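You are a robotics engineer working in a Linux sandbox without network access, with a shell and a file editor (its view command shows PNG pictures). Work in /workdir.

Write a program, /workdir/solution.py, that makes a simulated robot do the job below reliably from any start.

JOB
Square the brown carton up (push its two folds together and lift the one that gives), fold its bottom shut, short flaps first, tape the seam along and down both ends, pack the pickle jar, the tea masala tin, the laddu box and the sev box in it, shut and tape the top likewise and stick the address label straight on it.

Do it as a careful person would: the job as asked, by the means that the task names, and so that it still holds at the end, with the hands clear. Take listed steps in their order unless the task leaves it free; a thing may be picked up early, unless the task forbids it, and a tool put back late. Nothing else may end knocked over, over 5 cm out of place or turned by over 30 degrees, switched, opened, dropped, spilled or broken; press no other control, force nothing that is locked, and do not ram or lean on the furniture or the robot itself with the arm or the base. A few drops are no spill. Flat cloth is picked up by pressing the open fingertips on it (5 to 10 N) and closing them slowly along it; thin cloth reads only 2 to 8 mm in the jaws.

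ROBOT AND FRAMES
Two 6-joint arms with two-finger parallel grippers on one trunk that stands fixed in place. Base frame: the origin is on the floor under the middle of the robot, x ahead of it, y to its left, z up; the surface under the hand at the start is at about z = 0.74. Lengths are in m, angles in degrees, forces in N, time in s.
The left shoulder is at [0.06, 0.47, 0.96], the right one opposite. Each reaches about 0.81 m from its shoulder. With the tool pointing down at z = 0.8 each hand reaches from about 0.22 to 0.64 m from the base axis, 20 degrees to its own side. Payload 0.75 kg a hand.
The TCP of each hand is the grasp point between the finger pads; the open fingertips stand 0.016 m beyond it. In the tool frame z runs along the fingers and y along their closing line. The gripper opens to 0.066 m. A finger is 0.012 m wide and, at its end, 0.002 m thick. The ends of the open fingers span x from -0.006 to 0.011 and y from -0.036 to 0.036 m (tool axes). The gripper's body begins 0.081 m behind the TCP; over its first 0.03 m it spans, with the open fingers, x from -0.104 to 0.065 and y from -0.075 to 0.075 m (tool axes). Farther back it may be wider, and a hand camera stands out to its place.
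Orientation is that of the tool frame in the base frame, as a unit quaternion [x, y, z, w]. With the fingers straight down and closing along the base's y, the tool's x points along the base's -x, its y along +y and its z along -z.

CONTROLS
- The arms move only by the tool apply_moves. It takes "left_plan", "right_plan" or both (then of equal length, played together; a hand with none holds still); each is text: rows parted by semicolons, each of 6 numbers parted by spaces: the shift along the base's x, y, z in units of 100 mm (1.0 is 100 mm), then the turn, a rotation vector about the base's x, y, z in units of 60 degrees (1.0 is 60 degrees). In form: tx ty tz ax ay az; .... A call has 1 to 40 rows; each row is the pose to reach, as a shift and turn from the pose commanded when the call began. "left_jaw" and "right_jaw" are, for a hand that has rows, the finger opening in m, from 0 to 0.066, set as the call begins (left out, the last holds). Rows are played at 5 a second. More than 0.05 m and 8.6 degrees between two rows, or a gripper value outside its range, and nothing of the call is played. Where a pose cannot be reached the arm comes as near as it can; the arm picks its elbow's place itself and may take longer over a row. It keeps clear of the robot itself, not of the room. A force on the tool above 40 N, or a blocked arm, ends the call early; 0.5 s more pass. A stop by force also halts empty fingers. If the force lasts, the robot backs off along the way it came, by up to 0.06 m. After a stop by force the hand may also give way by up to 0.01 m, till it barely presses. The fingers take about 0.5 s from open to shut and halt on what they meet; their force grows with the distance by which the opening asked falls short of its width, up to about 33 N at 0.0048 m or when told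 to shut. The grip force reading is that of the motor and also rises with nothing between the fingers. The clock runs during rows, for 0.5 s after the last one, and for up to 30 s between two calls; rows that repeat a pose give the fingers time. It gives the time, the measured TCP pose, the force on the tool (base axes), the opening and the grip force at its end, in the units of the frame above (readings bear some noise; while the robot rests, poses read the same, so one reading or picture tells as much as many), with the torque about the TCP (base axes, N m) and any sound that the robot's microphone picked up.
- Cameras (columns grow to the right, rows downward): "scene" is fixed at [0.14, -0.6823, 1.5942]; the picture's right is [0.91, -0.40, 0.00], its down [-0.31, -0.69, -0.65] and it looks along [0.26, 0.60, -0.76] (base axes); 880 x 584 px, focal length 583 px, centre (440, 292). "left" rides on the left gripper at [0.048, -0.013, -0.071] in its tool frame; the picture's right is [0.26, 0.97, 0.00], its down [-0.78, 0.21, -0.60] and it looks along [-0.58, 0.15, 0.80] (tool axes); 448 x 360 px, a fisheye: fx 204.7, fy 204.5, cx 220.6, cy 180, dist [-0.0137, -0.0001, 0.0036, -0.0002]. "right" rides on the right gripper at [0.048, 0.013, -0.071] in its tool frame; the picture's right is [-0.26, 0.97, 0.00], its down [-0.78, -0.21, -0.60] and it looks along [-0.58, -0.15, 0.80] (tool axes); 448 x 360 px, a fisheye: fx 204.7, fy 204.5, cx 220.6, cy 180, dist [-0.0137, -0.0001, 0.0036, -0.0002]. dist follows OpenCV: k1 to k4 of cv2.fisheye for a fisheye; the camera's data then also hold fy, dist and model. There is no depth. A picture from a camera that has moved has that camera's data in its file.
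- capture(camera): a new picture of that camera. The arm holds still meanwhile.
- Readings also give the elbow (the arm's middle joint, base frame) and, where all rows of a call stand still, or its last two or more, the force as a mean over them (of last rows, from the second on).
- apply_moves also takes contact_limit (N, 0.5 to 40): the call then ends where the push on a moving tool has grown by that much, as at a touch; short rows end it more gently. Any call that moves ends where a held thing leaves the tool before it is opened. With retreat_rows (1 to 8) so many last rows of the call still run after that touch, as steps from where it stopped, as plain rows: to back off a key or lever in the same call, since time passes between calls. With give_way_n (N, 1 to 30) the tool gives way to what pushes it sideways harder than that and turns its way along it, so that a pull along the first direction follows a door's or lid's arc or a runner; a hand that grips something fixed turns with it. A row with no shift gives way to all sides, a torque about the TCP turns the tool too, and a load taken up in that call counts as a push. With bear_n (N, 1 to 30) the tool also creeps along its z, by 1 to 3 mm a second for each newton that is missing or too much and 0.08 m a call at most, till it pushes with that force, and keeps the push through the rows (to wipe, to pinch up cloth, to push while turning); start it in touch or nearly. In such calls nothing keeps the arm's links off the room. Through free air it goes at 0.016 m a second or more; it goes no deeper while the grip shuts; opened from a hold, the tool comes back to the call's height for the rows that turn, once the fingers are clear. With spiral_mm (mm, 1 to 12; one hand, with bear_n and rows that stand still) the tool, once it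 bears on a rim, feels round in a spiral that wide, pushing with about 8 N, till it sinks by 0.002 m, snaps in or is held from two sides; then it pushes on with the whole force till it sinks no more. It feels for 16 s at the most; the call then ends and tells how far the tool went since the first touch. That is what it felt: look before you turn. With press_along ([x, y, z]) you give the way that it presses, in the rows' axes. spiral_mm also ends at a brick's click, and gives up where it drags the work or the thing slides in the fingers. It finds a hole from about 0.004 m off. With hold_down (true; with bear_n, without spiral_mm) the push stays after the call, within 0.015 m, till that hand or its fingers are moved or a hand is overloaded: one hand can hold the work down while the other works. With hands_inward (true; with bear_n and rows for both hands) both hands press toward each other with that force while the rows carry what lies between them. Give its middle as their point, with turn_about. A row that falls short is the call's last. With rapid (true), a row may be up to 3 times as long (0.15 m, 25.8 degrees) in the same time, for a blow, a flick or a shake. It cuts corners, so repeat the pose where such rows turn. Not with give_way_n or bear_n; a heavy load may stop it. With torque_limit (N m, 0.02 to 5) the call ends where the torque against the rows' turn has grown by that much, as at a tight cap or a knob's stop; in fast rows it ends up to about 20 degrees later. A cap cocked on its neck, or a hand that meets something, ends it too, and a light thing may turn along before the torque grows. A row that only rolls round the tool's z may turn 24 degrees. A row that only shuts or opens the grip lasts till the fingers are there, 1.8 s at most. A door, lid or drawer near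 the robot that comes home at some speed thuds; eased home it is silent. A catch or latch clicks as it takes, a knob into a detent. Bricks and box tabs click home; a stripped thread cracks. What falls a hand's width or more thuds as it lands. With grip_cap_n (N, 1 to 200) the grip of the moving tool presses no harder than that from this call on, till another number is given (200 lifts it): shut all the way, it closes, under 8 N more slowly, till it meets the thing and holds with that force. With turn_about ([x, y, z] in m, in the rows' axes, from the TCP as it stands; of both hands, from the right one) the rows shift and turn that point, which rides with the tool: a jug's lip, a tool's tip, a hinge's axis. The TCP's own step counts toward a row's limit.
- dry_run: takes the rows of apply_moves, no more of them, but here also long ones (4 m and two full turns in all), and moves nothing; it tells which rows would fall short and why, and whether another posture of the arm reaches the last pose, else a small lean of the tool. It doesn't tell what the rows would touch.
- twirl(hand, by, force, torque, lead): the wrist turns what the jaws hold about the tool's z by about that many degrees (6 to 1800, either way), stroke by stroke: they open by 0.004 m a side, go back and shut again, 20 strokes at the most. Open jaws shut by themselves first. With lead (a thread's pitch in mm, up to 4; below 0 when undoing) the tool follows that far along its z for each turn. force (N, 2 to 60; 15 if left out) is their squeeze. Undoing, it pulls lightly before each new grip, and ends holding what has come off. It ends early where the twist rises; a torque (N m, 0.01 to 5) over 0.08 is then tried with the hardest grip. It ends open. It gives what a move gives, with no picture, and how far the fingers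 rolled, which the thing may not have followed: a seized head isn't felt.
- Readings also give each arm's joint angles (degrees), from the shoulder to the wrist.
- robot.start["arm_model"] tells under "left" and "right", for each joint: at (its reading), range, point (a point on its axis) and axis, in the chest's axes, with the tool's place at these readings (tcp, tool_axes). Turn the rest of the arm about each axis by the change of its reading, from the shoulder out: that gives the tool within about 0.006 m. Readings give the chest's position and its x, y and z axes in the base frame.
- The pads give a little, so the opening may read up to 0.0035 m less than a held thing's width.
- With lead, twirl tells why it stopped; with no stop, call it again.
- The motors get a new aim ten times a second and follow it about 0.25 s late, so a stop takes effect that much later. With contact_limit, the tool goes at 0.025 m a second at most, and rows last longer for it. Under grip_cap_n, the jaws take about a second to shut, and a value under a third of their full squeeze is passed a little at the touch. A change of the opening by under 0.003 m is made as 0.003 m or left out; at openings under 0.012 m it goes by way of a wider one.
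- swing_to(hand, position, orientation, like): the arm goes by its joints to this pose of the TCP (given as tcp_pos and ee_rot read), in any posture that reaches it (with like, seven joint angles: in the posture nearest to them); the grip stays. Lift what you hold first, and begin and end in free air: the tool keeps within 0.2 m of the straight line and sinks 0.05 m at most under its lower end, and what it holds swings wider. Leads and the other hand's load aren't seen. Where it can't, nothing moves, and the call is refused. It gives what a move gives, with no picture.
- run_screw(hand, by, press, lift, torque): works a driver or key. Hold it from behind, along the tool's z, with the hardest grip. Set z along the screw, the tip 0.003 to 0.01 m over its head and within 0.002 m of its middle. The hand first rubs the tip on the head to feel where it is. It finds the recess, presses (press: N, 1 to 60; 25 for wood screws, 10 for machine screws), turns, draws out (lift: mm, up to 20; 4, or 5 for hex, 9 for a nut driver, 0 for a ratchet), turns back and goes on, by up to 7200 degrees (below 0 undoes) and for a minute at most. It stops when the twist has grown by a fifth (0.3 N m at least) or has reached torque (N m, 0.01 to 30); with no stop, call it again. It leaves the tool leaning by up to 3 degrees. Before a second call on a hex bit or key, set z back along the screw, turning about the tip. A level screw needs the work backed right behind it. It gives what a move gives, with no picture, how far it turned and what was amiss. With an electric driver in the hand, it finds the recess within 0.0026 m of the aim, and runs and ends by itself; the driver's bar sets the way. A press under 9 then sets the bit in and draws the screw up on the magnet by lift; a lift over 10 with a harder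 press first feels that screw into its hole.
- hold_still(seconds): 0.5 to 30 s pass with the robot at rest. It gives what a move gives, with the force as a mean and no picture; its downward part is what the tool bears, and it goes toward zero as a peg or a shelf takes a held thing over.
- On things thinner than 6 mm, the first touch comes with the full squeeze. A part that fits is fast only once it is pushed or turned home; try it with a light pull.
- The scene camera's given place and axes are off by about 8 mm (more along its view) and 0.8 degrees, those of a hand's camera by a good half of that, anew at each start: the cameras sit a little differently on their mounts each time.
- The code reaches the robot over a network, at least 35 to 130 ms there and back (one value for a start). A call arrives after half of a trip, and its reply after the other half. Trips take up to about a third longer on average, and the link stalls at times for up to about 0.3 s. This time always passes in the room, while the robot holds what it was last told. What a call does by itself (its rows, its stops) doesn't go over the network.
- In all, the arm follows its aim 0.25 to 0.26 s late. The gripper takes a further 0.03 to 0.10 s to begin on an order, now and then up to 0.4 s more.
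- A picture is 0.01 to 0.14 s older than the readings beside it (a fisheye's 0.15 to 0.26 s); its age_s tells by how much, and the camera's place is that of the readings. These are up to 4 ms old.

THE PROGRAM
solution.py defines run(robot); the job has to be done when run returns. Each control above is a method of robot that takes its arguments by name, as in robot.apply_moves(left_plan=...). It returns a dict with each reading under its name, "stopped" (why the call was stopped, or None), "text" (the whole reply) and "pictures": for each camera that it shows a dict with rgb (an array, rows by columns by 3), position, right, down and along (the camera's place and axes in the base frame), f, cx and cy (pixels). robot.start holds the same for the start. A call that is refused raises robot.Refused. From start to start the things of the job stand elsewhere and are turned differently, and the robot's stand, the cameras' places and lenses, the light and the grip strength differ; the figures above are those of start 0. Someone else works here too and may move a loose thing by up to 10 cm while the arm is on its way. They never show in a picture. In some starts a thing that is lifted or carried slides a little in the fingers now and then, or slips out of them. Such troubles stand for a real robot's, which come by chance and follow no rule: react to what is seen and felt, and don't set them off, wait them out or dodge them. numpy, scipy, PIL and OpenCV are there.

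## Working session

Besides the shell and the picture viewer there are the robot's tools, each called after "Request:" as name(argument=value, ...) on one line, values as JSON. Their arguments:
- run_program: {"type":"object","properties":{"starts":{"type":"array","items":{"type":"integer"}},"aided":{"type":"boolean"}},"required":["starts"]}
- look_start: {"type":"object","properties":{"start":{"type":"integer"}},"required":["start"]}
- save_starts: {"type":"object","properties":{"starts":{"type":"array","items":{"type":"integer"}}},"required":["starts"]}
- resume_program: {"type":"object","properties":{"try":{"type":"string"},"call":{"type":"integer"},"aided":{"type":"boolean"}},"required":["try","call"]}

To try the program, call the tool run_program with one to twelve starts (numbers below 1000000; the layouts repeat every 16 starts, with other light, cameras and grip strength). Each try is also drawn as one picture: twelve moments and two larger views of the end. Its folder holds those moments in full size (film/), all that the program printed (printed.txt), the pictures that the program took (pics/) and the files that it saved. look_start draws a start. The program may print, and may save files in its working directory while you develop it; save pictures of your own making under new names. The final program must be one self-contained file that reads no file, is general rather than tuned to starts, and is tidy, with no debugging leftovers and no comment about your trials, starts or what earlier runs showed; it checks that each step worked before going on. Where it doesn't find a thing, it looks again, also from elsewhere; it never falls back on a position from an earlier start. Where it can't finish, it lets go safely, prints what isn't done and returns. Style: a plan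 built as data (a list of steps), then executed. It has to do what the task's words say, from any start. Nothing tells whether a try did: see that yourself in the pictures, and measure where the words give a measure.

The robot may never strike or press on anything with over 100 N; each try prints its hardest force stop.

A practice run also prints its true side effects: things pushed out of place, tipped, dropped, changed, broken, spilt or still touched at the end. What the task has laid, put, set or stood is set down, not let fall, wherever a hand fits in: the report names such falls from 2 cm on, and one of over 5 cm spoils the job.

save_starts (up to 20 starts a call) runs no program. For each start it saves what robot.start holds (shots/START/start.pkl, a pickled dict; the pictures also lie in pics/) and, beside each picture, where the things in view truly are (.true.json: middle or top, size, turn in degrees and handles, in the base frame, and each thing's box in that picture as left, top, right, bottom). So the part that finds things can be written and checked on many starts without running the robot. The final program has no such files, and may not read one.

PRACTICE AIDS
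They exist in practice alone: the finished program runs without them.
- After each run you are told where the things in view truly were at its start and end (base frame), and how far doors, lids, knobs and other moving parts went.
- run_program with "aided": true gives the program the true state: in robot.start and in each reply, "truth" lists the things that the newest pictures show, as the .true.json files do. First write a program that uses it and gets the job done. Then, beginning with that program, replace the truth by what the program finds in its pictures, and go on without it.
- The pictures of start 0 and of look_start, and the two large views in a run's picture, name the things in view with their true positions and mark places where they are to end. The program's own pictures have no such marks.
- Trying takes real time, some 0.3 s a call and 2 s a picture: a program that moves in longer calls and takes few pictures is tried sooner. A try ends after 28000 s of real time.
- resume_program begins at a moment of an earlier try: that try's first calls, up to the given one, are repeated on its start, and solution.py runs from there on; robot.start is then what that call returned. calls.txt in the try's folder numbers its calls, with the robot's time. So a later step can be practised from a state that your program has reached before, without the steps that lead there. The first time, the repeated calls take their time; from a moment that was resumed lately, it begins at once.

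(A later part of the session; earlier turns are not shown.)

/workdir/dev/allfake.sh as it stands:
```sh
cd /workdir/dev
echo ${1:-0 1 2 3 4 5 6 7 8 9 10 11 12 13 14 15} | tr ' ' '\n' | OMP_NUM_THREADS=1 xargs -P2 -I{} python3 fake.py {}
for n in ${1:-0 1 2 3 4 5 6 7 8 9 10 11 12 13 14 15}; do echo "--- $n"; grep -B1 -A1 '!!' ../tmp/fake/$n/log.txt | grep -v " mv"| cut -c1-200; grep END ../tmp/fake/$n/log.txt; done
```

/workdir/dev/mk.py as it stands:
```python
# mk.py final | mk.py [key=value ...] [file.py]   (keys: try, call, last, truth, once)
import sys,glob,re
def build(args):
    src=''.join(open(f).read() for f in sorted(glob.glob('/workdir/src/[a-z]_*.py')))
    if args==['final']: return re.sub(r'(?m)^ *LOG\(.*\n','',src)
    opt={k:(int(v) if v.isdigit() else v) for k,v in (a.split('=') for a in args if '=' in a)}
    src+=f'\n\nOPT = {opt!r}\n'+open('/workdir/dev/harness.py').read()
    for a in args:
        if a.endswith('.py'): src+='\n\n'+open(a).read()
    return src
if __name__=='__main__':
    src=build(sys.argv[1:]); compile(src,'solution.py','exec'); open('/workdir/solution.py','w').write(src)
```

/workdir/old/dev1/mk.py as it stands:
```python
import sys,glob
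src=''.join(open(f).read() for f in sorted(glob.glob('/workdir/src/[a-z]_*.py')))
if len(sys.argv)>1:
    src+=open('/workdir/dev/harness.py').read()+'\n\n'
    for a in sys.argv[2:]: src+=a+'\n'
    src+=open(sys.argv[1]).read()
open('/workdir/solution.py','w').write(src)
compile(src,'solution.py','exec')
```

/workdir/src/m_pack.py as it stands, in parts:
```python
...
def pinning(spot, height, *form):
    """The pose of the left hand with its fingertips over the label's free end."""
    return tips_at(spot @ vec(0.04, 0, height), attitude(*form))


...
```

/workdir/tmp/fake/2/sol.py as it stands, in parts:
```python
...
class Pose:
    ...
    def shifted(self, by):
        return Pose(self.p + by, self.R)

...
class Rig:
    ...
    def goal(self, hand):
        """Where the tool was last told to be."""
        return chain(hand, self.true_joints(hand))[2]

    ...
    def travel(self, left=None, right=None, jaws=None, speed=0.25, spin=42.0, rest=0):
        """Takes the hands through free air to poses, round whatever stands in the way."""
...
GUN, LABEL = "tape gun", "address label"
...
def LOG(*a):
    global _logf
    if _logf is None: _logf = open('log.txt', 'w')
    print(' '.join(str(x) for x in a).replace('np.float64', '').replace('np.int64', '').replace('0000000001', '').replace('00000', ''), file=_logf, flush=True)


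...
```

```bash
cd /workdir; cat src/i_square.py src/j_carry.py
```

```text
# ---------------------------------------------------------------- squaring up

# The corner's angle, the share of the first squeeze that is kept up there and how far the right hand leads upward.
OPENING = ((8, 1.0, 0.004), (14, 0.85, 0.003), (22, 0.65, 0.002), (30, 0.5, 0.001),
           (42, 0.3, 0.0), (55, 0.15, -0.001), (65, 0.1, -0.003), (74, 0.08, -0.006))


class Folds:
    """Poses of the hands at the two folds of the lying carton: shut fingers on the left, one pad on the right."""

    def __init__(self, carton, shift=0.0):
        self.first = carton
        self.frame = flat_pose(carton.x, carton.y, carton.yaw) @ Pose(X * (shift - self.middle(carton.corner)))

    @staticmethod
    def middle(corner):
        return (LENGTH + WIDTH * cos_sin(corner)[0]) / 2

    def carton(self, corner):
        x, y, _ = self.frame @ (X * self.middle(corner))
        return self.first.but(x=x, y=y, corner=corner)

    def hand(self, hand, option, corner, push, rise, shut=False):
        """A hand that is swayed along the fold leads with the lowest corner of its tip."""
        across, sway, flip, lean = option
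        c, s = cos_sin(corner)
        if hand == "left":
            tip, offset = vec(push, across, 0.0032), 0.002
        else:
            span = vec(LENGTH + WIDTH * c, 0, WIDTH * s)
            tip, offset = span - push * unit(span) + vec(0, across, BOARD), -0.002 if shut else 0.033
            lean += 19 * ramp(corner, 25, 90)
        R = turn(X, sway) @ turn(Y, -SIDE[hand] * lean) @ turn(Z, 12 * np.sign(sway) * SIDE[hand])
        tip = tip + rise * Z + R @ vec(-offset, 0.006 * np.sign(sway), 0)
        return self.frame @ tool(tip, R @ -Z, R @ X * flip).ahead(-0.016)


def up_the_wall(corner):
    """The push and the rise that put the left tip against the middle of the left wall."""
    c, s = cos_sin(corner)
    return 0.06 * c - BOARD / s, 0.06 * s


def plan_opening(job, carton):
    """The room that the hands have at the folds, how they are to stand there and how far to slide the open carton."""
    def worth(shift):
        folds = Folds(carton, shift)
        return min(0.03, *(job.carton_room(folds.carton(a)) for a in (74, 134))) - 0.1 * abs(folds.carton(90).y) - 0.02 * shift
    shift = max(np.linspace(0, 0.14, 15), key=worth)
    folds, slid = Folds(carton), Folds(carton, shift)

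    def legs(hand, *option):
        poses = [folds.hand(hand, option, carton.corner, -0.015, rise) for rise in (0.06, 0.001)]
        poses += [folds.hand(hand, option, corner, 0, 0) for corner in (carton.corner, 40, 74)]
        poses += [slid.hand(hand, option, corner, *(up_the_wall(corner) if hand == "left" else (0, 0)))
                  for corner in (74, 98, 130)[:2 + (hand == "right")]]
        return [Leg(poses, 0.066 * (hand == "right"), PANELS + ("table",))]

    def cost(across, sway, flip, lean):
        return 1e-4 * abs(sway) + 0.05 * abs(across) + (0.002 + 0.001 * abs(sway)) * (lean == 27)
    pairs = product(*(job.ranked(hand, list(product(np.linspace(-0.032, 0.032, 5), range(-30, 31, 15), (-1, 1), leans)), legs, cost)
                      for hand, leans in zip(HANDS, ((32, 27), [11]))))
    best = dict(zip(HANDS, max(pairs, key=lambda pair: sum(min(worth, 0.004) + 0.1 * worth for worth, _ in pair)
                               - 2 * (pair[0][1][0] - pair[1][1][0]) ** 2)))
    LOG('  open', round(shift, 3), [(round(b[0], 4), b[1], explain(job, h, legs(h, *b[1]))) for h, b in best.items()])
    return min(worth for worth, _ in best.values()), {hand: best[hand][1] for hand in HANDS}, shift


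def shove_flat(job, distance):
    """Pushes the lying carton that far along its length with shut fingers."""
    hand = "left" if distance > 0 else "right"
    start, folds = job.carton.corner, Folds(job.carton)

    def legs(hand, *option):
        places = ((-0.016, 0.06), (-0.016, 0), (abs(distance) - 0.002, 0), (abs(distance) - 0.014, 0.06))
        poses = [folds.hand(hand, option, start, push, rise - 0.003 * (hand == "right"), True) for push, rise in places]
        return [Leg(poses, 0.0, PANELS + ("table",))]
    job.park(other(hand))
    options = product(np.linspace(-0.1, 0.1, 7), (-20, 0, 20), (-1, 1), (20, 8, -4))
    option = job.choose(hand, options, legs, lambda across, sway, flip, lean: 0.1 * abs(across) + 1e-4 * (abs(sway) + 20 - lean))
    above, down, there, away = legs(hand, *option)[0].poses
    job.travel(**{hand: above}, jaws={hand: 0.0}, rest=2)
    job.confirm_carton(hand)
    job.move(**{hand: down.shifted(0.012 * Z)}, speed=0.08, rest=1)
    job.move(**{hand: [down, there]}, speed=0.04, rest=1, free=False)
    job.move(**{hand: away}, speed=0.1)
    job.look(Folds(job.carton, distance).carton(start), job.carton)


def clear_folds(job):
    """Shoves the lying carton till both hands have room at its folds. Returns the plan for opening it."""
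    for _ in range(3):
        plans = {}
        for distance in (0, -0.02, 0.02, -0.035, 0.035, -0.05, 0.05):
            carton = Folds(job.carton, distance).carton(job.carton.corner)
            if not distance or job.carton_room(carton) > min(0.005, job.carton_room(job.carton)):
                plans[distance] = plan_opening(job, carton)
                if plans[distance][0] > (0.005 if distance else -0.003):
                    break
        distance = max(plans, key=lambda distance: plans[distance][0] + 0.004 * (distance == 0))
        if not distance and plans[0][0] > CRAMPED:
            return plans[0][1:]
        if distance:
            shove_flat(job, distance)
    raise Failure("the hands have no room at the folds")


class Opening:
    """The two hands at the folds. seat is where their readings put the folds, lag how far their orders have to lead."""

    def __init__(self, job, options):
        self.job, self.options, self.start, self.folds = job, options, job.carton.corner, Folds(job.carton)
        self.along = self.folds.frame.R[:, 0]
        self.seat, self.lag = ({hand: np.zeros(3) for hand in HANDS} for _ in range(2))

    def at(self, hand, corner, push, rise, share=0.0):
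        return self.folds.hand(hand, self.options[hand], corner, push, rise).shifted(self.seat[hand] + share * self.lag[hand])

    def both(self, push, rise):
        return {hand: self.at(hand, self.start, push, rise, 1.0) for hand in HANDS}

    def miss(self, hand, corner, rise=0.0):
        return self.job.pose(hand).p - self.at(hand, corner, 0, rise).p

    def slack(self, corner):
        """How much nearer to each other the hands are than the folds would be at that corner."""
        return (self.miss("left", corner) - self.miss("right", corner)) @ self.along

    def feel_heights(self):
        """Touches the table beside the left fold, and the top of the right fold, which tips down on the table."""
        job, spots = self.job, {"left": (-0.016, -0.0012), "right": (0.012, -0.0005)}

        def above(height, hands=HANDS):
            return {hand: self.at(hand, self.start, spots[hand][0], spots[hand][1] + height) for hand in hands}
        job.move(**above(0.012), speed=0.08, rest=1)
        for depth in np.linspace(0.001, 0.011, 5):
            hands = [hand for hand in HANDS if job.force(hand)[2] < 8]
            if hands:
                job.move(**above(-depth, hands), speed=0.04, rest=1, free=False)
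        self.seat = {hand: self.miss(hand, self.start, spots[hand][1])[2] * Z for hand in HANDS}
        LOG('  level', [round(self.seat[h][2], 4) for h in HANDS], job.fold_offset)
        self.seat["right"] += job.fold_offset * Z
        job.move(**above(0.014), speed=0.06)

    def come_near(self):
        """Sets the tips just before the folds, on the level of their hinges."""
        for _ in range(4):
            self.job.move(**self.both(-0.016, 0.01), speed=0.06, rest=1)
            self.job.move(**self.both(-0.014, 0.001), speed=0.03, rest=1)
            self.job.move(**self.both(-0.005, 0.0), speed=0.03, rest=1, free=False)
            misses = {hand: self.miss(hand, self.start)[2] for hand in HANDS}
            LOG('  misses', np.round(list(misses.values()), 4))
            if abs(misses["right"]) < 0.0012 and misses["left"] < 0.0018 and self.job.force("left")[2] < 9:
                return
            self.lag["right"] -= 0.8 * misses["right"] * Z
            self.lag["left"] -= (0.8 * misses["left"] if self.job.force("left")[2] < 9 else -0.0015) * Z

    def squeeze(self):
        """Pushes the folds hard together; once the pad bears, it lifts a little. Returns whether it has a hold."""
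        job, rise = self.job, 0.0
        for step in range(14):
            job.move(left=self.at("left", self.start, 0, 0, 1.0), right=self.at("right", self.start, 0, rise, 1.0),
                     speed=0.04, rest=1, free=False)
            force, misses = job.force("right") @ self.along, {"left": self.miss("left", self.start),
                                                             "right": self.miss("right", self.start, rise)}
            LOG('  squeeze', round(force, 1), round(self.slack(self.start), 4), [(m @ self.folds.frame.R * 1000).round(1) for m in misses.values()])
            if self.slack(self.start) > 0.016:
                return False
            if force > 21:
                break
            if np.linalg.norm(job.force("left")) < min(force + 6, 24):
                self.lag["left"] -= 0.7 * misses["left"]
            self.lag["right"] -= 0.6 * (misses["right"] - misses["right"] @ self.along * self.along) + 0.006 * self.along
            rise += 0.002 * (force > 8)
        for hand, miss in misses.items():
            self.seat[hand] += miss @ self.along * self.along
            self.lag[hand] -= miss @ self.along * self.along
        return True

    def follow(self, rows, **manner):
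        self.job.move(left=[self.at("left", corner, 0, 0, share) for corner, share, _ in rows],
                      right=[self.at("right", corner, 0, rise, share) for corner, share, rise in rows],
                      speed=0.04, rest=1, free=False, **manner)

    def lift(self):
        """Takes the right fold up and round till the carton is all but square."""
        if self.start < 6:
            self.feel_heights()
        self.come_near()
        if self.start >= 6:
            self.lag = {hand: self.lag[hand] + SIDE[hand] * 0.016 * self.along for hand in HANDS}
        elif not self.squeeze():
            self.job.fold_offset -= 0.0025
            raise Failure("the pad went over the fold")
        rows = [row for row in OPENING if row[0] > self.start]
        first = [row for row in rows if row[0] <= 30] or rows[:1]
        self.follow(first)
        slack = self.slack(first[-1][0])
        LOG('  opened', round(slack, 4), self.miss("right", first[-1][0]).round(4))
        if not -0.0065 < slack < 0.011:
            self.job.fold_offset += 0.002 if slack < 0 else -0.0015
            if slack < 0:
                self.follow([(corner, 0.2, 0.0) for corner in np.linspace(first[-1][0], self.start + 1, 4)[1:]])
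            raise Failure("the fold did not give")
        if len(rows) > len(first):
            self.follow(rows[len(first):], contact_limit=22)


def open_flat(job):
    """Pushes the folds together and lifts the right one till the carton leans the other way."""
    options, shift = clear_folds(job)
    opening = Opening(job, options)
    job.travel(**opening.both(-0.015, 0.06), jaws={"left": 0.0, "right": 0.066}, rest=2)
    job.confirm_carton(*HANDS)
    opening = Opening(job, options)
    opening.lift()
    at = opening.at
    job.move(left=[at("left", 74, -0.003, 0.012), at("left", 74, *up_the_wall(74))], speed=0.05, free=False)
    opening.folds = Folds(job.carton, shift)
    corners = (74, 82, 90, 98)
    job.move(left=[at("left", corner, *up_the_wall(corner)) for corner in corners],
             right=[at("right", corner, 0.001, -0.006) for corner in corners], speed=0.05, rest=1, free=False)
    job.note_carton(opening.folds.carton(98))
    job.move(left=at("left", 98, -0.035, 0.085), speed=0.1)
    job.park("left")
    job.move(right=[at("right", corner, 0, -0.006) for corner in np.linspace(104, 128, 5)], speed=0.04, free=False)
    job.wait(6)
    job.move(right=[at("right", corner, 0, rise) for corner, rise in ((120, 0), (110, 0), (100, 0), (92, 0.003), (88, 0.04))],
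             speed=0.05, rest=1)
    job.look(opening.folds.carton(88), opening.folds.carton(25))


def set_corners(job, seconds):
    """Leans the lying carton well past square with a fingertip on top, so that it springs back to square."""
    carton, folds = job.carton, Folds(job.carton)

    def at(corner, sink, lean, sway, flip):
        tip = vec(0.175, 0, BOARD) + (WIDTH + BOARD - sink) * vec(cos_sin(corner)[0], 0, cos_sin(corner)[1])
        return folds.frame @ tool(tip, turn(X, sway) @ turn(Y, lean) @ -Z, Y * flip).ahead(-0.016)

    def legs(hand, *option):
        return [Leg([at(*place, *option) for place in ((carton.corner, -0.03), (110, -0.04), (134, 0))], 0.0, PANELS)]
    options = list(product((24, 12, 36, 0), (0, 15, 30), (1, -1)))
    choices = {hand: job.ranked(hand, options, legs, lambda lean, sway, flip: 2e-4 * (abs(lean - 24) + sway))[0] for hand in HANDS}
    LOG('  corners', choices)
    hand = "right" if choices["right"][0] > CRAMPED else "left"
    option = choices[hand][1]
    job.park(other(hand))
    job.travel(**{hand: at(carton.corner, -0.03, *option)}, jaws={hand: 0.0}, rest=1)
    job.move(**{hand: at(carton.corner, -0.008, *option)}, speed=0.05, rest=1)
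    job.move(**{hand: [at(corner, 0.004, *option) for corner in np.linspace(carton.corner, 134, 8)]}, speed=0.05, free=False)
    job.wait(seconds)
    job.move(**{hand: [at(corner, 0, *option) for corner in np.linspace(134, 115, 4)] + [at(110, -0.04, *option)]}, speed=0.06)
    job.look(folds.carton(90))


def square_up(job):
    if job.carton.corner < 65:
        open_flat(job)
    for seconds in (5, 12, 25):
        if 65 <= job.carton.corner < 87:
            set_corners(job, seconds)
    if abs(job.carton.corner - 90) > 6:
        raise Failure("the carton isn't square")


# ---------------------------------------------------------------- carrying and turning the carton

# How far the carton may be shoved, and how far it turns on the way.
SHOVES = ([(distance, 0) for distance in (0.02, 0.035, 0.05, 0.065, 0.08, 0.11)]
          + [(distance, side * 200 * distance) for distance in (0.05, 0.08, 0.11, 0.14, 0.17) for side in (-1, 1)])


def pinch(carton, wall, slant, flip, along, depth=0.016, away=0.0):
    """The tool's pose with its pads on a flap, the hand slanting along the hinge. An away of 1 draws it off the flap."""
    return carton.flap(wall) @ tool(vec(along, 0, FLAP - depth), turn(Y, slant) @ -Z, Y * flip).ahead(-away * (0.024 + 1.3 * depth))


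def lifted(start, end, lift):
    return [start.toward(end, share).but(lift=lift * min(1, 8 * share, 8 * (1 - share))) for share in np.linspace(0, 1, 17)]


def free_spot(job, carton, xs, ys):
    """The carton at that one of the places where it has room, the first of each being the handiest."""
    return max((carton.but(x=x, y=y) for x, y in product(xs, ys)),
               key=lambda c: min(job.carton_room(c), 0.02) - 0.2 * np.hypot(c.x - xs[0], c.y - ys[0]))


def lying_spot(job, carton):
    return free_spot(job, carton.but(yaw=-90.0), (0.435, 0.45), (0.0, 0.02, -0.02, 0.04, -0.04))


def carrying(job, end):
    """The room that the hands have to carry the carton by its short flaps, their grips and the carton's way."""
    start = job.carton
    way = [start.toward(start.but(left=0.0, right=0.0), share) for share in (0, 0.33, 0.67)]
    way += lifted(start.but(left=0.0, right=0.0), end.but(left=0.0, right=0.0), 0.015)

    def legs(hand, *option):
        poses = [pinch(carton, hand, *option) for carton in way[:1] + way[3::2]]
        return [Leg([pinch(start, hand, *option, 1), poses[0]], 0.03, [hand + " flap"]), Leg(poses, 0.0, ignore=PANELS)]
    options = product(range(-60, 61, 10), (1, -1), (-0.03, -0.015, 0, 0.015, 0.03), (0.016, 0.007)[:1 + bool(start.roll)])
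    return *job.best_pair(options, legs, lambda slant, flip, along, depth: 0.1 * abs(along) + 0.3 * (0.016 - depth)), way


def carry(job, end):
    """Takes the carton by its two short flaps and sets it down elsewhere."""
    start = job.carton
    room, grips, way = carrying(job, end)
    if room < CRAMPED:
        raise Failure("the hands have no room to carry the carton")

    def hands(carton, away=0.0):
        return {hand: pinch(carton, hand, *grips[hand], away) for hand in HANDS}
    job.travel(**hands(start, 1), jaws=dict.fromkeys(HANDS, 0.034), rest=2)
    job.mind_carton()
    job.move(**hands(start, 0.8), speed=0.06, rest=1)
    job.move(**hands(start), speed=0.05, rest=1)
    job.move(jaws=dict.fromkeys(HANDS, 0.0), rest=4, free=False)
    if min(map(job.width, HANDS)) < 0.0012:
        raise Failure("a short flap was missed")
    job.guesses.append(way[-1])
    job.move(**{hand: [hands(carton)[hand] for carton in way] for hand in HANDS}, speed=0.08, spin=25, rest=1, free=False)
    job.note_carton(way[-1])
    job.move(jaws=dict.fromkeys(HANDS, 0.03), rest=3)
    job.back_off(*HANDS)
    job.post, carton = way[-1], job.look(way[-1], start)
    if carton.roll != end.roll or carton.pose.gap(way[-1].pose)[0] > 0.025 or abs(carton.yaw - end.yaw) > 10:
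        raise Failure("the carton isn't where it was to be set")


def stand_up(job):
    """Stands the carton, working end up, clear of the goods and yet with all of it in the left arm's reach."""
    y = np.clip(min(job.places[name].p[1] for name in GOODS) - 0.225, -0.03, 0.01)
    x = min(0.375, 0.39 + 1.7 * y)
    end = free_spot(job, job.carton.but(roll=0.0, yaw=-90.0), (x, x - 0.015, x + 0.015), (y, y - 0.02, y + 0.02))
    if job.carton.roll and carrying(job, end)[0] < 0.003:
        carry(job, lying_spot(job, job.carton))
    carry(job, end)


def hug(carton, hand, splay, slant, flip, gap):
    """The tool's pose with open jaws astride a near upright edge, the edge of one pad on the end wall."""
    near = -X * SIDE[hand]
    c, s = cos_sin(splay)
    along = -(Y * s + near * c) * cos_sin(slant)[0] - Z * cos_sin(slant)[1]
    pose = tool(near * 0.041 + Y * (BOARD / 2 + gap) + Z * 0.008, along, (near * s - Y * c) * flip)
    return carton.panel(hand) @ pose @ Pose((0.006 * np.sign(pose.R[1, 0]), 0.033 * flip, -0.016))


def hugging(job):
    """The room that the hands have to take the carton between them and lay it down, their grips and the carton's way."""
    start = job.carton
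    way = lifted(start, lying_spot(job, start.but(roll=-90.0)), 0.008)

    def legs(hand, *option):
        return [Leg([hug(start, hand, *option, 0.008).ahead(-0.04), hug(start, hand, *option, 0)], 0.066, PANELS),
                Leg([hug(carton, hand, *option, -0.016) for carton in way[::2]], 0.066, ignore=PANELS)]
    return *job.best_pair(product((45, 50, 55), range(20, 51, 5), (1, -1)), legs,
                          lambda splay, slant, flip: 1e-4 * (abs(splay - 55) + abs(slant - 35))), way


def shoved(carton, wall, distance, yaw):
    """The carton's way as it is pushed away from one of its walls, along an arc."""
    way = [carton]
    for _ in range(4):
        x, y, _ = way[-1].pose.p - distance / 4 * way[-1].but(yaw=way[-1].yaw + yaw / 8).panel(wall).R[:, 1]
        way.append(carton.but(x=x, y=y, yaw=way[-1].yaw + yaw / 4))
    return way


def shoving(job, wall, way):
    """The room, the hand and its legs for pushing the standing carton along a way with open jaws.

    They push on that wall, or, if the carton stands open on its bottom, on the inside of the opposite one."""
    start = way[0]
    out = start.panel(wall).R[:, 1]
    spots = [start.panel(wall) @ vec(0, 0.007, min(0.02, TABLE + 0.083 - start.pose.p[2]))]
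    if start.under and max(start[4:8]) < 20:
        spots.append(start.panel(WALLS[WALLS.index(wall) ^ 1]) @ vec(0, -0.007, 0.032))

    def legs(hand, spot, *form):
        first = tips_at(spot, attitude(*form))
        return [Leg([first.shifted(0.02 * out)], 0.066),
                Leg([carton.pose @ start.pose.inv() @ first for carton in way], 0.066, ignore=PANELS + GOODS * bool(start.under))]
    options = [(spot, *form) for spot in spots for form in attitudes(out, (25, 35, 45), (-25, 0, 25), (0, 180))]
    best = [(*job.ranked(hand, options, legs, lambda spot, azimuth, lean, sway, roll: 2e-4 * abs(sway))[0], hand) for hand in HANDS]
    room, option, hand = max(best, key=lambda choice: choice[0])
    return room, hand, legs(hand, *option)


def shove(job, way, hand, legs):
    job.park(other(hand))
    job.travel(**{hand: legs[0].poses[0]}, jaws={hand: 0.066}, rest=1)
    job.move(**{hand: legs[1].poses}, speed=0.05, spin=15, rest=1)
    job.note_carton(way[-1])
    job.back_off(hand)
    job.look(way[-1], way[2])


def make_room(job, room):
    """Shoves the carton about, if need be, till the room that is asked for is there. Short straight pushes from the near side are best."""
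    def worth(wall, way):
        with job.supposing(way[-1]):
            cost = np.dot(way[0].pose.gap(way[-1].pose), (0.03, 3e-5)) + 0.004 * (wall != "near")
            return min(room(), job.carton_room(way[-1]), 0.01) - cost
    for _ in range(4):
        present = room()
        if present > 0.004:
            return
        ways = [(wall, shoved(job.carton, wall, *size)) for wall in WALLS for size in SHOVES]
        ranking = sorted(((worth(wall, way), wall, way) for wall, way in ways), reverse=True)
        plans = ((way, *shoving(job, wall, way)) for value, wall, way in ranking if value > present)
        plan = next(((way, hand, legs) for way, slack, hand, legs in plans if slack > CRAMPED / 2), None)
        if plan is None:
            return
        LOG('  shove', plan[1], fmt(job.carton), fmt(plan[0][-1]), round(present, 4), round(ranking[0][0], 4))
        shove(job, *plan)


def keep_post(job):
    """Shoves the carton back to where it was last set down, if it has slid off."""
    make_room(job, lambda: 0.015 - np.dot(job.carton.pose.gap(job.post.pose), (1, 0.0015)) / 3)


def tip_over(job):
    """Takes the carton between both hands and lays it down, its taped end away from the robot."""
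    if job.carton.roll:
        return
    make_room(job, lambda: hugging(job)[0])
    room, grips, way = hugging(job)
    if room < CRAMPED:
        raise Failure("the hands have no room to tip the carton over")
    start, end = way[0], way[-1]
    job.guesses += [end.flipped(), end.but(roll=0.0)]

    def hands(carton, gap, back=0.0):
        return {hand: hug(carton, hand, *grips[hand], gap).ahead(-back) for hand in HANDS}
    job.travel(**hands(start, 0.008, 0.04), jaws=dict.fromkeys(HANDS, 0.066), rest=2)
    job.mind_carton()
    job.move(**hands(start, 0.008), speed=0.05, rest=1)
    job.move(**hands(start, -0.016), speed=0.03, rest=2, free=False)
    job.move(**{hand: [hands(carton, -0.016)[hand] for carton in way] for hand in HANDS}, speed=0.07, spin=25, rest=1, free=False)
    job.move(**hands(end, 0.008), speed=0.05)
    job.note_carton(end.flipped())
    job.back_off(*HANDS)
    if job.look(end.flipped(), start.toward(end.but(roll=0.0), 0.3)).roll == 0:
        raise Failure("the carton did not tip over")
```

```bash
cd /workdir; cat > dev/e_nopin.py <<'E'
import os
_start = int(os.getcwd().split('start')[-1]) if 'start' in os.getcwd() else -1
_pin_label, _take_label, _label_grip = pin_label, take_label, label_grip


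def pin_label(job, spot, form):
    if _start in (32, 41) and job.attempt == 0:
        LOG('  FORCED no pin')
        return job.travel(left=pinning(spot, 0.04, *form), jaws={"left": 0.0}, rest=1)
    _pin_label(job, spot, form)


def take_label(job):
    if _start == 42 and job.attempt == 0:
        LOG('  FORCED miss')
        move = job.move
        state = dict(n=0)

        def fake(*a, **k):
            if k.get('jaws') == {"right": 0.0}:
                move(right=job.goal("right").shifted(-0.035 * job.places[LABEL].R[:, 0]), speed=0.04)
                move(*a, **k); state['n'] = 1
                return
            if state['n']:
                k['right'] = k['right'][:]
            move(*a, **k)
        job.move = fake
        try: _take_label(job)
        finally: del job.move
        return
    _take_label(job)
E
python3 dev/mk.py dev/e_nopin.py; cd dev; timeout 500 bash allfake.sh "6 1" | tail; cd ..; python3 dev/mk.py dev/e_nopin.py
```

```text
--- 6
== END [419] sim 797 real 123
--- 1
== END [430] sim 810 real 127
```

Request:
run_program(starts=[32,34,36,41,42,38,35,37,39,44,45,46], aided=true)

```text
start 32: the program ran to its end; ended at 1015 s after 442 calls; force stops 0; side effects: none; picture: runs/084_start32/film.png
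truly, at the start (base frame, m): pickle jar middle [0.555, 0.392, 0.78], turned -71.0 degrees; brown carton inside top [0.425, -0.029, 0.813], turned -79.0 degrees; tea masala tin middle [0.573, 0.298, 0.779], turned -85.0 degrees; laddu box middle [0.454, 0.372, 0.764], turned -76.0 degrees; sev box middle [0.472, 0.277, 0.766], turned -76.0 degrees; address label middle [0.427, -0.499, 0.815], turned -95.0 degrees; brown carton left bottom flap middle [0.381, -0.002, 0.748], turned to 0.0 degrees (shut 90.0, open 0.0); brown carton front bottom flap middle [0.384, -0.037, 0.742], turned to 0.0 degrees (shut 90.0, open 0.0); brown carton back bottom flap middle [0.411, -0.174, 0.751], turned to 0.0 degrees (shut 90.0, open 0.0); brown carton left wall middle [0.46, 0.013, 0.748], turned to 2.0 degrees (shut 90.0, open 0.0); brown carton right bottom flap middle [0.421, -0.208, 0.744], turned to -0.0 degrees (shut 90.0, open 0.0); brown carton back wall middle [0.493, -0.159, 0.751], turned to 178.0 degrees (shut 90.0, open 0.0); yellow tray middle [0.51, 0.334, 0.746], turned -79.0 degrees; brown carton left top flap middle [0.538, 0.029, 0.748], turned to 0.0 degrees (shut 90.0, open 0.0); brown carton front top flap middle [0.549, -0.005, 0.742], turned to 0.0 degrees (shut 90.0, open 0.0); brown carton back top flap middle [0.575, -0.143, 0.751], turned to 0.0 degrees (shut 90.0, open 0.0)
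truly, at the end (base frame, m): brown carton middle [0.449, -0.111, 0.79], turned -41.0 degrees; address label middle [0.403, -0.189, 0.841], turned 50.0 degrees; label feeder middle [0.453, -0.501, 0.777], turned -95.0 degrees; brown carton back top flap middle [0.379, -0.193, 0.838], turned to 89.9 degrees (shut 90.0, open 0.0); brown carton right top flap middle [0.457, -0.212, 0.834], turned to 89.9 degrees (shut 90.0, open 0.0); brown carton back wall middle [0.356, -0.22, 0.79], turned to 90.3 degrees (shut 90.0, open 0.0); red tape gun middle [0.497, -0.336, 0.769], turned -2.0 degrees; brown carton right wall middle [0.484, -0.235, 0.79], turned to 89.7 degrees (shut 90.0, open 0.0); yellow tray middle [0.51, 0.334, 0.746], turned -79.0 degrees; brown carton front top flap middle [0.426, -0.138, 0.838], turned to 90.3 degrees (shut 90.0, open 0.0); brown carton left top flap middle [0.349, -0.119, 0.834], turned to 89.9 degrees (shut 90.0, open 0.0); brown carton left wall middle [0.322, -0.096, 0.79], turned to 89.7 degrees (shut 90.0, open 0.0)
truly, parts that move: brown carton left bottom flap turns from 90 (shut) to 0 (open) degrees: 0 at the start, -2.8 to 126.9 on the way, 89.7 at the end; brown carton front bottom flap turns from 90 (shut) to 0 (open) degrees: 0 at the start, 0 to 90.3 on the way, 90 at the end; brown carton back bottom flap turns from 90 (shut) to 0 (open) degrees: 0 at the start, 0 to 90.3 on the way, 90 at the end; brown carton left wall turns from 90 (shut) to 0 (open) degrees: 2 at the start, 2 to 134.5 on the way, 89.7 at the end; brown carton right bottom flap turns from 90 (shut) to 0 (open) degrees: -0 at the start, -0.4 to 124.4 on the way, 89.7 at the end; brown carton back wall turns from 90 (shut) to 0 (open) degrees: 178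 at the start, 45.5 to 178 on the way, 90.3 at the end; brown carton left top flap turns from 90 (shut) to 0 (open) degrees: 0 at the start, -83.4 to 101 on the way, 89.9 at the end; brown carton front top flap turns from 90 (shut) to 0 (open) degrees: 0 at the start, -85.9 to 90.3 on the way, 90.3 at the end

start 34: the program ran to its end; ended at 1151 s after 479 calls; force stops 0; side effects: none; picture: runs/084_start34/film.png
truly, at the start (base frame, m): brown carton middle [0.393, 0.153, 0.742], turned -62.0 degrees; pickle jar middle [0.377, 0.381, 0.78], turned 110.0 degrees; brown carton inside top [0.356, 0.133, 0.813], turned -62.0 degrees; tea masala tin middle [0.356, 0.474, 0.779], turned 96.0 degrees; laddu box middle [0.477, 0.402, 0.764], turned 105.0 degrees; sev box middle [0.457, 0.496, 0.766], turned 105.0 degrees; address label middle [0.44, -0.348, 0.815], turned -90.0 degrees; brown carton back bottom flap middle [0.385, -0.01, 0.751], turned to 0.0 degrees (shut 90.0, open 0.0); brown carton back wall middle [0.459, 0.029, 0.751], turned to 178.0 degrees (shut 90.0, open 0.0); brown carton front bottom flap middle [0.319, 0.113, 0.742], turned to 0.0 degrees (shut 90.0, open 0.0); brown carton left bottom flap middle [0.306, 0.146, 0.748], turned to 0.0 degrees (shut 90.0, open 0.0); brown carton left wall middle [0.377, 0.184, 0.748], turned to 2.0 degrees (shut 90.0, open 0.0); brown carton back top flap middle [0.533, 0.069, 0.751], turned to 0.0 degrees (shut 90.0, open 0.0); red tape gun middle [0.444, -0.177, 0.769], turned -6.0 degrees; brown carton front top flap middle [0.467, 0.192, 0.742], turned to 0.0 degrees (shut 90.0, open 0.0); brown carton left top flap middle [0.447, 0.221, 0.748], turned to 0.0 degrees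 (shut 90.0, open 0.0)
truly, at the end (base frame, m): brown carton middle [0.434, 0.062, 0.79], turned -5.0 degrees; address label middle [0.421, -0.03, 0.84], turned -95.0 degrees; label feeder middle [0.466, -0.347, 0.777], turned -90.0 degrees; yellow tray middle [0.42, 0.439, 0.746], turned 102.0 degrees; folded yellow t-shirt middle [0.484, -0.659, 0.77], turned -89.0 degrees; folded yellow t-shirt middle [0.487, -0.655, 0.75], turned -91.0 degrees; red tape gun middle [0.447, -0.183, 0.769], turned 5.0 degrees; brown carton back wall middle [0.423, -0.081, 0.79], turned to 91.0 degrees (shut 90.0, open 0.0); brown carton back top flap middle [0.426, -0.046, 0.838], turned to 90.1 degrees (shut 90.0, open 0.0)
truly, parts that move: brown carton back bottom flap turns from 90 (shut) to 0 (open) degrees: 0 at the start, -2.6 to 90.3 on the way, 90 at the end; brown carton back wall turns from 90 (shut) to 0 (open) degrees: 178 at the start, 46 to 178 on the way, 91 at the end; brown carton front bottom flap turns from 90 (shut) to 0 (open) degrees: 0 at the start, -1.3 to 90.3 on the way, 90 at the end; brown carton left bottom flap turns from 90 (shut) to 0 (open) degrees: 0 at the start, 0 to 129.9 on the way, 89.7 at the end; brown carton left wall turns from 90 (shut) to 0 (open) degrees: 2 at the start, 2 to 134 on the way, 89 at the end; brown carton back top flap turns from 90 (shut) to 0 (open) degrees: 0 at the start, -83.7 to 90.3 on the way, 90.1 at the end; brown carton front top flap turns from 90 (shut) to 0 (open) degrees: 0 at the start, -79.6 to 90.3 on the way, 90.2 at the end; brown carton left top flap turns from 90 (shut) to 0 (open) degrees: 0 at the start, -83.7 to 101 on the way, 89.9 at the end

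start 36: the program ran to its end; ended at 1207 s after 525 calls; force stops 0; side effects: none; picture: runs/084_start36/film.png
truly, at the start (base frame, m): brown carton middle [0.367, 0.077, 0.742], turned -79.0 degrees; pickle jar middle [0.462, 0.375, 0.78], turned -164.0 degrees; brown carton inside top [0.326, 0.069, 0.813], turned -79.0 degrees; tea masala tin middle [0.367, 0.362, 0.779], turned -178.0 degrees; laddu box middle [0.449, 0.477, 0.764], turned -169.0 degrees; sev box middle [0.354, 0.464, 0.766], turned -169.0 degrees; address label middle [0.387, -0.401, 0.815], turned -85.0 degrees; brown carton back wall middle [0.393, -0.061, 0.751], turned to 178.0 degrees (shut 90.0, open 0.0); brown carton back bottom flap middle [0.31, -0.076, 0.751], turned to 0.0 degrees (shut 90.0, open 0.0); brown carton right wall middle [0.399, -0.096, 0.744], turned to 2.0 degrees (shut 90.0, open 0.0); brown carton back top flap middle [0.475, -0.046, 0.751], turned to 0.0 degrees (shut 90.0, open 0.0); brown carton front bottom flap middle [0.285, 0.061, 0.742], turned to 0.0 degrees (shut 90.0, open 0.0); brown carton right top flap middle [0.478, -0.081, 0.744], turned to -0.0 degrees (shut 90.0, open 0.0); brown carton left wall middle [0.361, 0.111, 0.748], turned to 2.0 degrees (shut 90.0, open 0.0); brown carton left bottom flap middle [0.282, 0.096, 0.748], turned to 0.0 degrees (shut 90.0, open 0.0); brown carton front top flap middle [0.45, 0.092, 0.742], turned to 0.0 degrees (shut 90.0, open 0.0)
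truly, at the end (base frame, m): brown carton middle [0.436, 0.001, 0.79], turned -18.0 degrees; address label middle [0.412, -0.088, 0.84], turned -106.0 degrees; label feeder middle [0.413, -0.398, 0.777], turned -84.0 degrees; yellow tray middle [0.408, 0.423, 0.746], turned -172.0 degrees; red tape gun middle [0.412, -0.247, 0.769], turned -2.0 degrees; brown carton back wall middle [0.392, -0.136, 0.79], turned to 90.3 degrees (shut 90.0, open 0.0); brown carton back top flap middle [0.403, -0.102, 0.838], turned to 90.0 degrees (shut 90.0, open 0.0); folded yellow t-shirt middle [0.433, -0.709, 0.77], turned -89.0 degrees; folded yellow t-shirt middle [0.437, -0.705, 0.75], turned -91.0 degrees; brown carton right top flap middle [0.482, -0.09, 0.834], turned to 89.9 degrees (shut 90.0, open 0.0); brown carton left top flap middle [0.346, -0.045, 0.834], turned to 89.9 degrees (shut 90.0, open 0.0); brown carton right wall middle [0.515, -0.101, 0.79], turned to 89.7 degrees (shut 90.0, open 0.0); brown carton front top flap middle [0.425, -0.033, 0.838], turned to 90.2 degrees (shut 90.0, open 0.0)
truly, parts that move: brown carton back wall turns from 90 (shut) to 0 (open) degrees: 178 at the start, 45 to 178 on the way, 90.3 at the end; brown carton back bottom flap turns from 90 (shut) to 0 (open) degrees: 0 at the start, -2.5 to 90.3 on the way, 90 at the end; brown carton right wall turns from 90 (shut) to 0 (open) degrees: 2 at the start, 2 to 135 on the way, 89.7 at the end; brown carton back top flap turns from 90 (shut) to 0 (open) degrees: 0 at the start, -80.5 to 90.3 on the way, 90 at the end; brown carton front bottom flap turns from 90 (shut) to 0 (open) degrees: 0 at the start, -2.2 to 90.3 on the way, 90 at the end; brown carton right top flap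 turns from 90 (shut) to 0 (open) degrees: -0 at the start, -90.2 to 126.3 on the way, 89.9 at the end; brown carton left wall turns from 90 (shut) to 0 (open) degrees: 2 at the start, 2 to 135 on the way, 89.7 at the end; brown carton left bottom flap turns from 90 (shut) to 0 (open) degrees: 0 at the start, -0.7 to 131.8 on the way, 89.7 at the end

start 41: the program ran to its end; ended at 1324 s after 611 calls; force stops 0; side effects: none; picture: runs/084_start41/film.png
truly, at the start (base frame, m): brown carton middle [0.376, 0.048, 0.742], turned -65.0 degrees; pickle jar middle [0.431, 0.287, 0.78], turned 123.0 degrees; brown carton inside top [0.338, 0.03, 0.813], turned -65.0 degrees; tea masala tin middle [0.391, 0.375, 0.779], turned 109.0 degrees; laddu box middle [0.525, 0.331, 0.764], turned 118.0 degrees; sev box middle [0.484, 0.418, 0.766], turned 118.0 degrees; address label middle [0.332, -0.454, 0.815], turned -100.0 degrees; brown carton back bottom flap middle [0.361, -0.114, 0.751], turned to 0.0 degrees (shut 90.0, open 0.0); brown carton back wall middle [0.436, -0.078, 0.751], turned to 178.0 degrees (shut 90.0, open 0.0); brown carton front bottom flap middle [0.3, 0.012, 0.742], turned to 0.0 degrees (shut 90.0, open 0.0); yellow tray middle [0.461, 0.354, 0.746], turned 115.0 degrees; brown carton left bottom flap middle [0.289, 0.046, 0.748], turned to 0.0 degrees (shut 90.0, open 0.0); brown carton left wall middle [0.361, 0.08, 0.748], turned to 2.0 degrees (shut 90.0, open 0.0); brown carton back top flap middle [0.512, -0.042, 0.751], turned to 0.0 degrees (shut 90.0, open 0.0); brown carton front top flap middle [0.452, 0.084, 0.742], turned to 0.0 degrees (shut 90.0, open 0.0); brown carton left top flap middle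 [0.433, 0.114, 0.748], turned to 0.0 degrees (shut 90.0, open 0.0)
truly, at the end (base frame, m): brown carton middle [0.402, -0.072, 0.79], turned -36.0 degrees; address label middle [0.33, -0.164, 0.84], turned 77.0 degrees; label feeder middle [0.357, -0.458, 0.777], turned -100.0 degrees; red tape gun middle [0.428, -0.299, 0.769], turned -11.0 degrees; yellow tray middle [0.461, 0.354, 0.746], turned 115.0 degrees; brown carton back top flap middle [0.339, -0.159, 0.838], turned to 89.9 degrees (shut 90.0, open 0.0); brown carton right top flap middle [0.418, -0.172, 0.834], turned to 89.8 degrees (shut 90.0, open 0.0); brown carton back wall middle [0.318, -0.188, 0.79], turned to 90.5 degrees (shut 90.0, open 0.0); brown carton right wall middle [0.447, -0.193, 0.79], turned to 89.5 degrees (shut 90.0, open 0.0); brown carton front top flap middle [0.381, -0.1, 0.838], turned to 90.2 degrees (shut 90.0, open 0.0); brown carton left top flap middle [0.303, -0.088, 0.834], turned to 89.8 degrees (shut 90.0, open 0.0); folded yellow t-shirt middle [0.433, -0.759, 0.77], turned -89.0 degrees; brown carton left wall middle [0.274, -0.067, 0.79], turned to 89.5 degrees (shut 90.0, open 0.0); folded yellow t-shirt middle [0.437, -0.755, 0.75], turned -91.0 degrees
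truly, parts that move: brown carton back bottom flap turns from 90 (shut) to 0 (open) degrees: 0 at the start, -1.5 to 90.3 on the way, 90 at the end; brown carton back wall turns from 90 (shut) to 0 (open) degrees: 178 at the start, 46.3 to 178 on the way, 90.5 at the end; brown carton front bottom flap turns from 90 (shut) to 0 (open) degrees: 0 at the start, -1.9 to 90.3 on the way, 90 at the end; brown carton left bottom flap turns from 90 (shut) to 0 (open) degrees: 0 at the start, -3.9 to 132.4 on the way, 89.7 at the end; brown carton left wall turns from 90 (shut) to 0 (open) degrees: 2 at the start, 2 to 133.7 on the way, 89.5 at the end; brown carton back top flap turns from 90 (shut) to 0 (open) degrees: 0 at the start, -82.7 to 90.3 on the way, 89.9 at the end; brown carton front top flap turns from 90 (shut) to 0 (open) degrees: 0 at the start, -80.7 to 90.3 on the way, 90.2 at the end; brown carton left top flap turns from 90 (shut) to 0 (open) degrees: 0 at the start, -82.7 to 102.2 on the way, 89.8 at the end
Stopped, as the label doesn't lie straight on the carton. Not done: press the label down; take the hands away

start 42: the program ran to its end; ended at 1064 s after 471 calls; force stops 0; side effects: none; picture: runs/084_start42/film.png
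truly, at the start (base frame, m): brown carton middle [0.39, -0.073, 0.742], turned -72.0 degrees; pickle jar middle [0.533, 0.308, 0.78], turned -97.0 degrees; brown carton inside top [0.35, -0.086, 0.813], turned -72.0 degrees; tea masala tin middle [0.508, 0.215, 0.779], turned -111.0 degrees; laddu box middle [0.433, 0.335, 0.764], turned -102.0 degrees; sev box middle [0.408, 0.242, 0.766], turned -102.0 degrees; address label middle [0.412, -0.55, 0.815], turned -108.0 degrees; brown carton left bottom flap middle [0.304, -0.065, 0.748], turned to 0.0 degrees (shut 90.0, open 0.0); brown carton front bottom flap middle [0.311, -0.099, 0.742], turned to 0.0 degrees (shut 90.0, open 0.0); brown carton left wall middle [0.38, -0.04, 0.748], turned to 2.0 degrees (shut 90.0, open 0.0); brown carton back bottom flap middle [0.354, -0.232, 0.751], turned to 0.0 degrees (shut 90.0, open 0.0); brown carton back wall middle [0.434, -0.206, 0.751], turned to 178.0 degrees (shut 90.0, open 0.0); brown carton right bottom flap middle [0.369, -0.264, 0.744], turned to -0.0 degrees (shut 90.0, open 0.0); brown carton left top flap middle [0.455, -0.015, 0.748], turned to 0.0 degrees (shut 90.0, open 0.0); brown carton front top flap middle [0.47, -0.047, 0.742], turned to 0.0 degrees (shut 90.0, open 0.0); brown carton back top flap middle [0.514, -0.18, 0.751], turned to 0.0 degrees (shut 90.0, open 0.0)
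truly, at the end (base frame, m): brown carton middle [0.393, -0.071, 0.79], turned -35.0 degrees; address label middle [0.364, -0.119, 0.841], turned 57.0 degrees; red tape gun middle [0.417, -0.389, 0.769], turned -9.0 degrees; label feeder middle [0.437, -0.558, 0.777], turned -108.0 degrees; brown carton back top flap middle [0.333, -0.161, 0.838], turned to 89.9 degrees (shut 90.0, open 0.0); brown carton right top flap middle [0.411, -0.171, 0.834], turned to 89.9 degrees (shut 90.0, open 0.0); brown carton back wall middle [0.313, -0.19, 0.79], turned to 90.6 degrees (shut 90.0, open 0.0); yellow tray middle [0.467, 0.276, 0.746], turned -105.0 degrees; brown carton right wall middle [0.441, -0.191, 0.79], turned to 89.4 degrees (shut 90.0, open 0.0); brown carton front top flap middle [0.373, -0.1, 0.838], turned to 90.3 degrees (shut 90.0, open 0.0); brown carton left top flap middle [0.294, -0.09, 0.834], turned to 89.9 degrees (shut 90.0, open 0.0); brown carton left wall middle [0.265, -0.07, 0.79], turned to 89.4 degrees (shut 90.0, open 0.0)
truly, parts that move: brown carton left bottom flap turns from 90 (shut) to 0 (open) degrees: 0 at the start, -1.4 to 128.2 on the way, 89.7 at the end; brown carton front bottom flap turns from 90 (shut) to 0 (open) degrees: 0 at the start, -3.9 to 90.3 on the way, 90 at the end; brown carton left wall turns from 90 (shut) to 0 (open) degrees: 2 at the start, 2 to 135 on the way, 89.4 at the end; brown carton back bottom flap turns from 90 (shut) to 0 (open) degrees: 0 at the start, -2.9 to 90.3 on the way, 90 at the end; brown carton back wall turns from 90 (shut) to 0 (open) degrees: 178 at the start, 45 to 178 on the way, 90.6 at the end; brown carton right bottom flap turns from 90 (shut) to 0 (open) degrees: -0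 at the start, -0.7 to 123.8 on the way, 89.7 at the end; brown carton left top flap turns from 90 (shut) to 0 (open) degrees: 0 at the start, -83.8 to 101.7 on the way, 89.9 at the end; brown carton front top flap turns from 90 (shut) to 0 (open) degrees: 0 at the start, -82.5 to 90.3 on the way, 90.3 at the end

start 38: the program ran to its end; ended at 650 s after 295 calls; force stops 0; side effects: none; picture: runs/084_start38/film.png
truly, at the start (base frame, m): brown carton middle [0.459, 0.052, 0.742], turned -99.0 degrees; pickle jar middle [0.489, 0.381, 0.78], turned 59.0 degrees; brown carton inside top [0.417, 0.058, 0.813], turned -99.0 degrees; tea masala tin middle [0.549, 0.456, 0.779], turned 45.0 degrees; laddu box middle [0.57, 0.317, 0.764], turned 54.0 degrees; sev box middle [0.63, 0.392, 0.766], turned 54.0 degrees; address label middle [0.452, -0.461, 0.815], turned -85.0 degrees; brown carton back bottom flap middle [0.355, -0.074, 0.751], turned to 0.0 degrees (shut 90.0, open 0.0); brown carton back wall middle [0.438, -0.086, 0.751], turned to 178.0 degrees (shut 90.0, open 0.0); brown carton front bottom flap middle [0.376, 0.064, 0.742], turned to 0.0 degrees (shut 90.0, open 0.0); brown carton back top flap middle [0.521, -0.099, 0.751], turned to 0.0 degrees (shut 90.0, open 0.0); brown carton left bottom flap middle [0.385, 0.099, 0.748], turned to 0.0 degrees (shut 90.0, open 0.0); brown carton left wall middle [0.464, 0.087, 0.748], turned to 2.0 degrees (shut 90.0, open 0.0); brown carton front top flap middle [0.542, 0.039, 0.742], turned to 0.0 degrees (shut 90.0, open 0.0); brown carton left top flap middle [0.543, 0.075, 0.748], turned to 0.0 degrees (shut 90.0, open 0.0); red tape gun middle [0.498, -0.28, 0.769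], turned -3.0 degrees
truly, at the end (base frame, m): brown carton middle [0.376, -0.2, 0.859], turned -31.0 degrees; pickle jar middle [0.489, 0.381, 0.78], turned 59.0 degrees; brown carton inside top [0.413, -0.139, 0.901], turned -31.0 degrees; tea masala tin middle [0.549, 0.456, 0.779], turned 45.0 degrees; laddu box middle [0.57, 0.317, 0.764], turned 54.0 degrees; sev box middle [0.63, 0.392, 0.766], turned 54.0 degrees; address label middle [0.452, -0.461, 0.815], turned -85.0 degrees; brown carton front bottom flap middle [0.391, -0.176, 0.929], turned to 52.8 degrees (shut 90.0, open 0.0); label feeder middle [0.477, -0.458, 0.777], turned -85.0 degrees; brown carton right bottom flap middle [0.474, -0.175, 0.905], turned to 87.0 degrees (shut 90.0, open 0.0); brown carton right wall middle [0.505, -0.193, 0.859], turned to 89.8 degrees (shut 90.0, open 0.0); brown carton front top flap middle [0.377, -0.2, 0.775], turned to 1.6 degrees (shut 90.0, open 0.0); brown carton left bottom flap middle [0.352, -0.102, 0.905], turned to 87.1 degrees (shut 90.0, open 0.0); brown carton back bottom flap middle [0.436, -0.101, 0.929], turned to 52.0 degrees (shut 90.0, open 0.0); brown carton right top flap middle [0.505, -0.193, 0.779], turned to 0.0 degrees (shut 90.0, open 0.0); brown carton left wall middle [0.321, -0.084, 0.859], turned to 89.8 degrees (shut 90.0, open 0.0)
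truly, parts that move: brown carton back bottom flap turns from 90 (shut) to 0 (open) degrees: 0 at the start, 0 to 90 on the way, 52 at the end; brown carton back wall turns from 90 (shut) to 0 (open) degrees: 178 at the start, 45 to 178 on the way, 90.2 at the end; brown carton front bottom flap turns from 90 (shut) to 0 (open) degrees: 0 at the start, -0.8 to 90.3 on the way, 52.8 at the end; brown carton back top flap turns from 90 (shut) to 0 (open) degrees: 0 at the start, -0.2 to 0.9 on the way, 0.8 at the end; brown carton left bottom flap turns from 90 (shut) to 0 (open) degrees: 0 at the start, -2 to 125.3 on the way, 87.1 at the end; brown carton left wall turns from 90 (shut) to 0 (open) degrees: 2 at the start, 2 to 135 on the way, 89.8 at the end; brown carton front top flap turns from 90 (shut) to 0 (open) degrees: 0 at the start, 0 to 2.8 on the way, 1.6 at the end; brown carton left top flap turns from 90 (shut) to 0 (open) degrees: 0 at the start, 0 to 0 on the way, -0 at the end
Stopped, as a move was stopped in row 3 (right hand): the arm was blocked. Not done: tape the bottom; tip the carton over; stand it on its bottom; spread the short flaps; spread the long flaps; pack the pickle jar; pack the tea masala tin; pack the laddu box; pack the sev box; see that all is packed; raise the long flaps; raise the short flaps; clear the place for taping the top; bring the carton to the tape gun for its top; fold the top's short flaps; fold the top's long flaps; tape the top; put the tape gun back; stick the label on; press the label down; take the hands away

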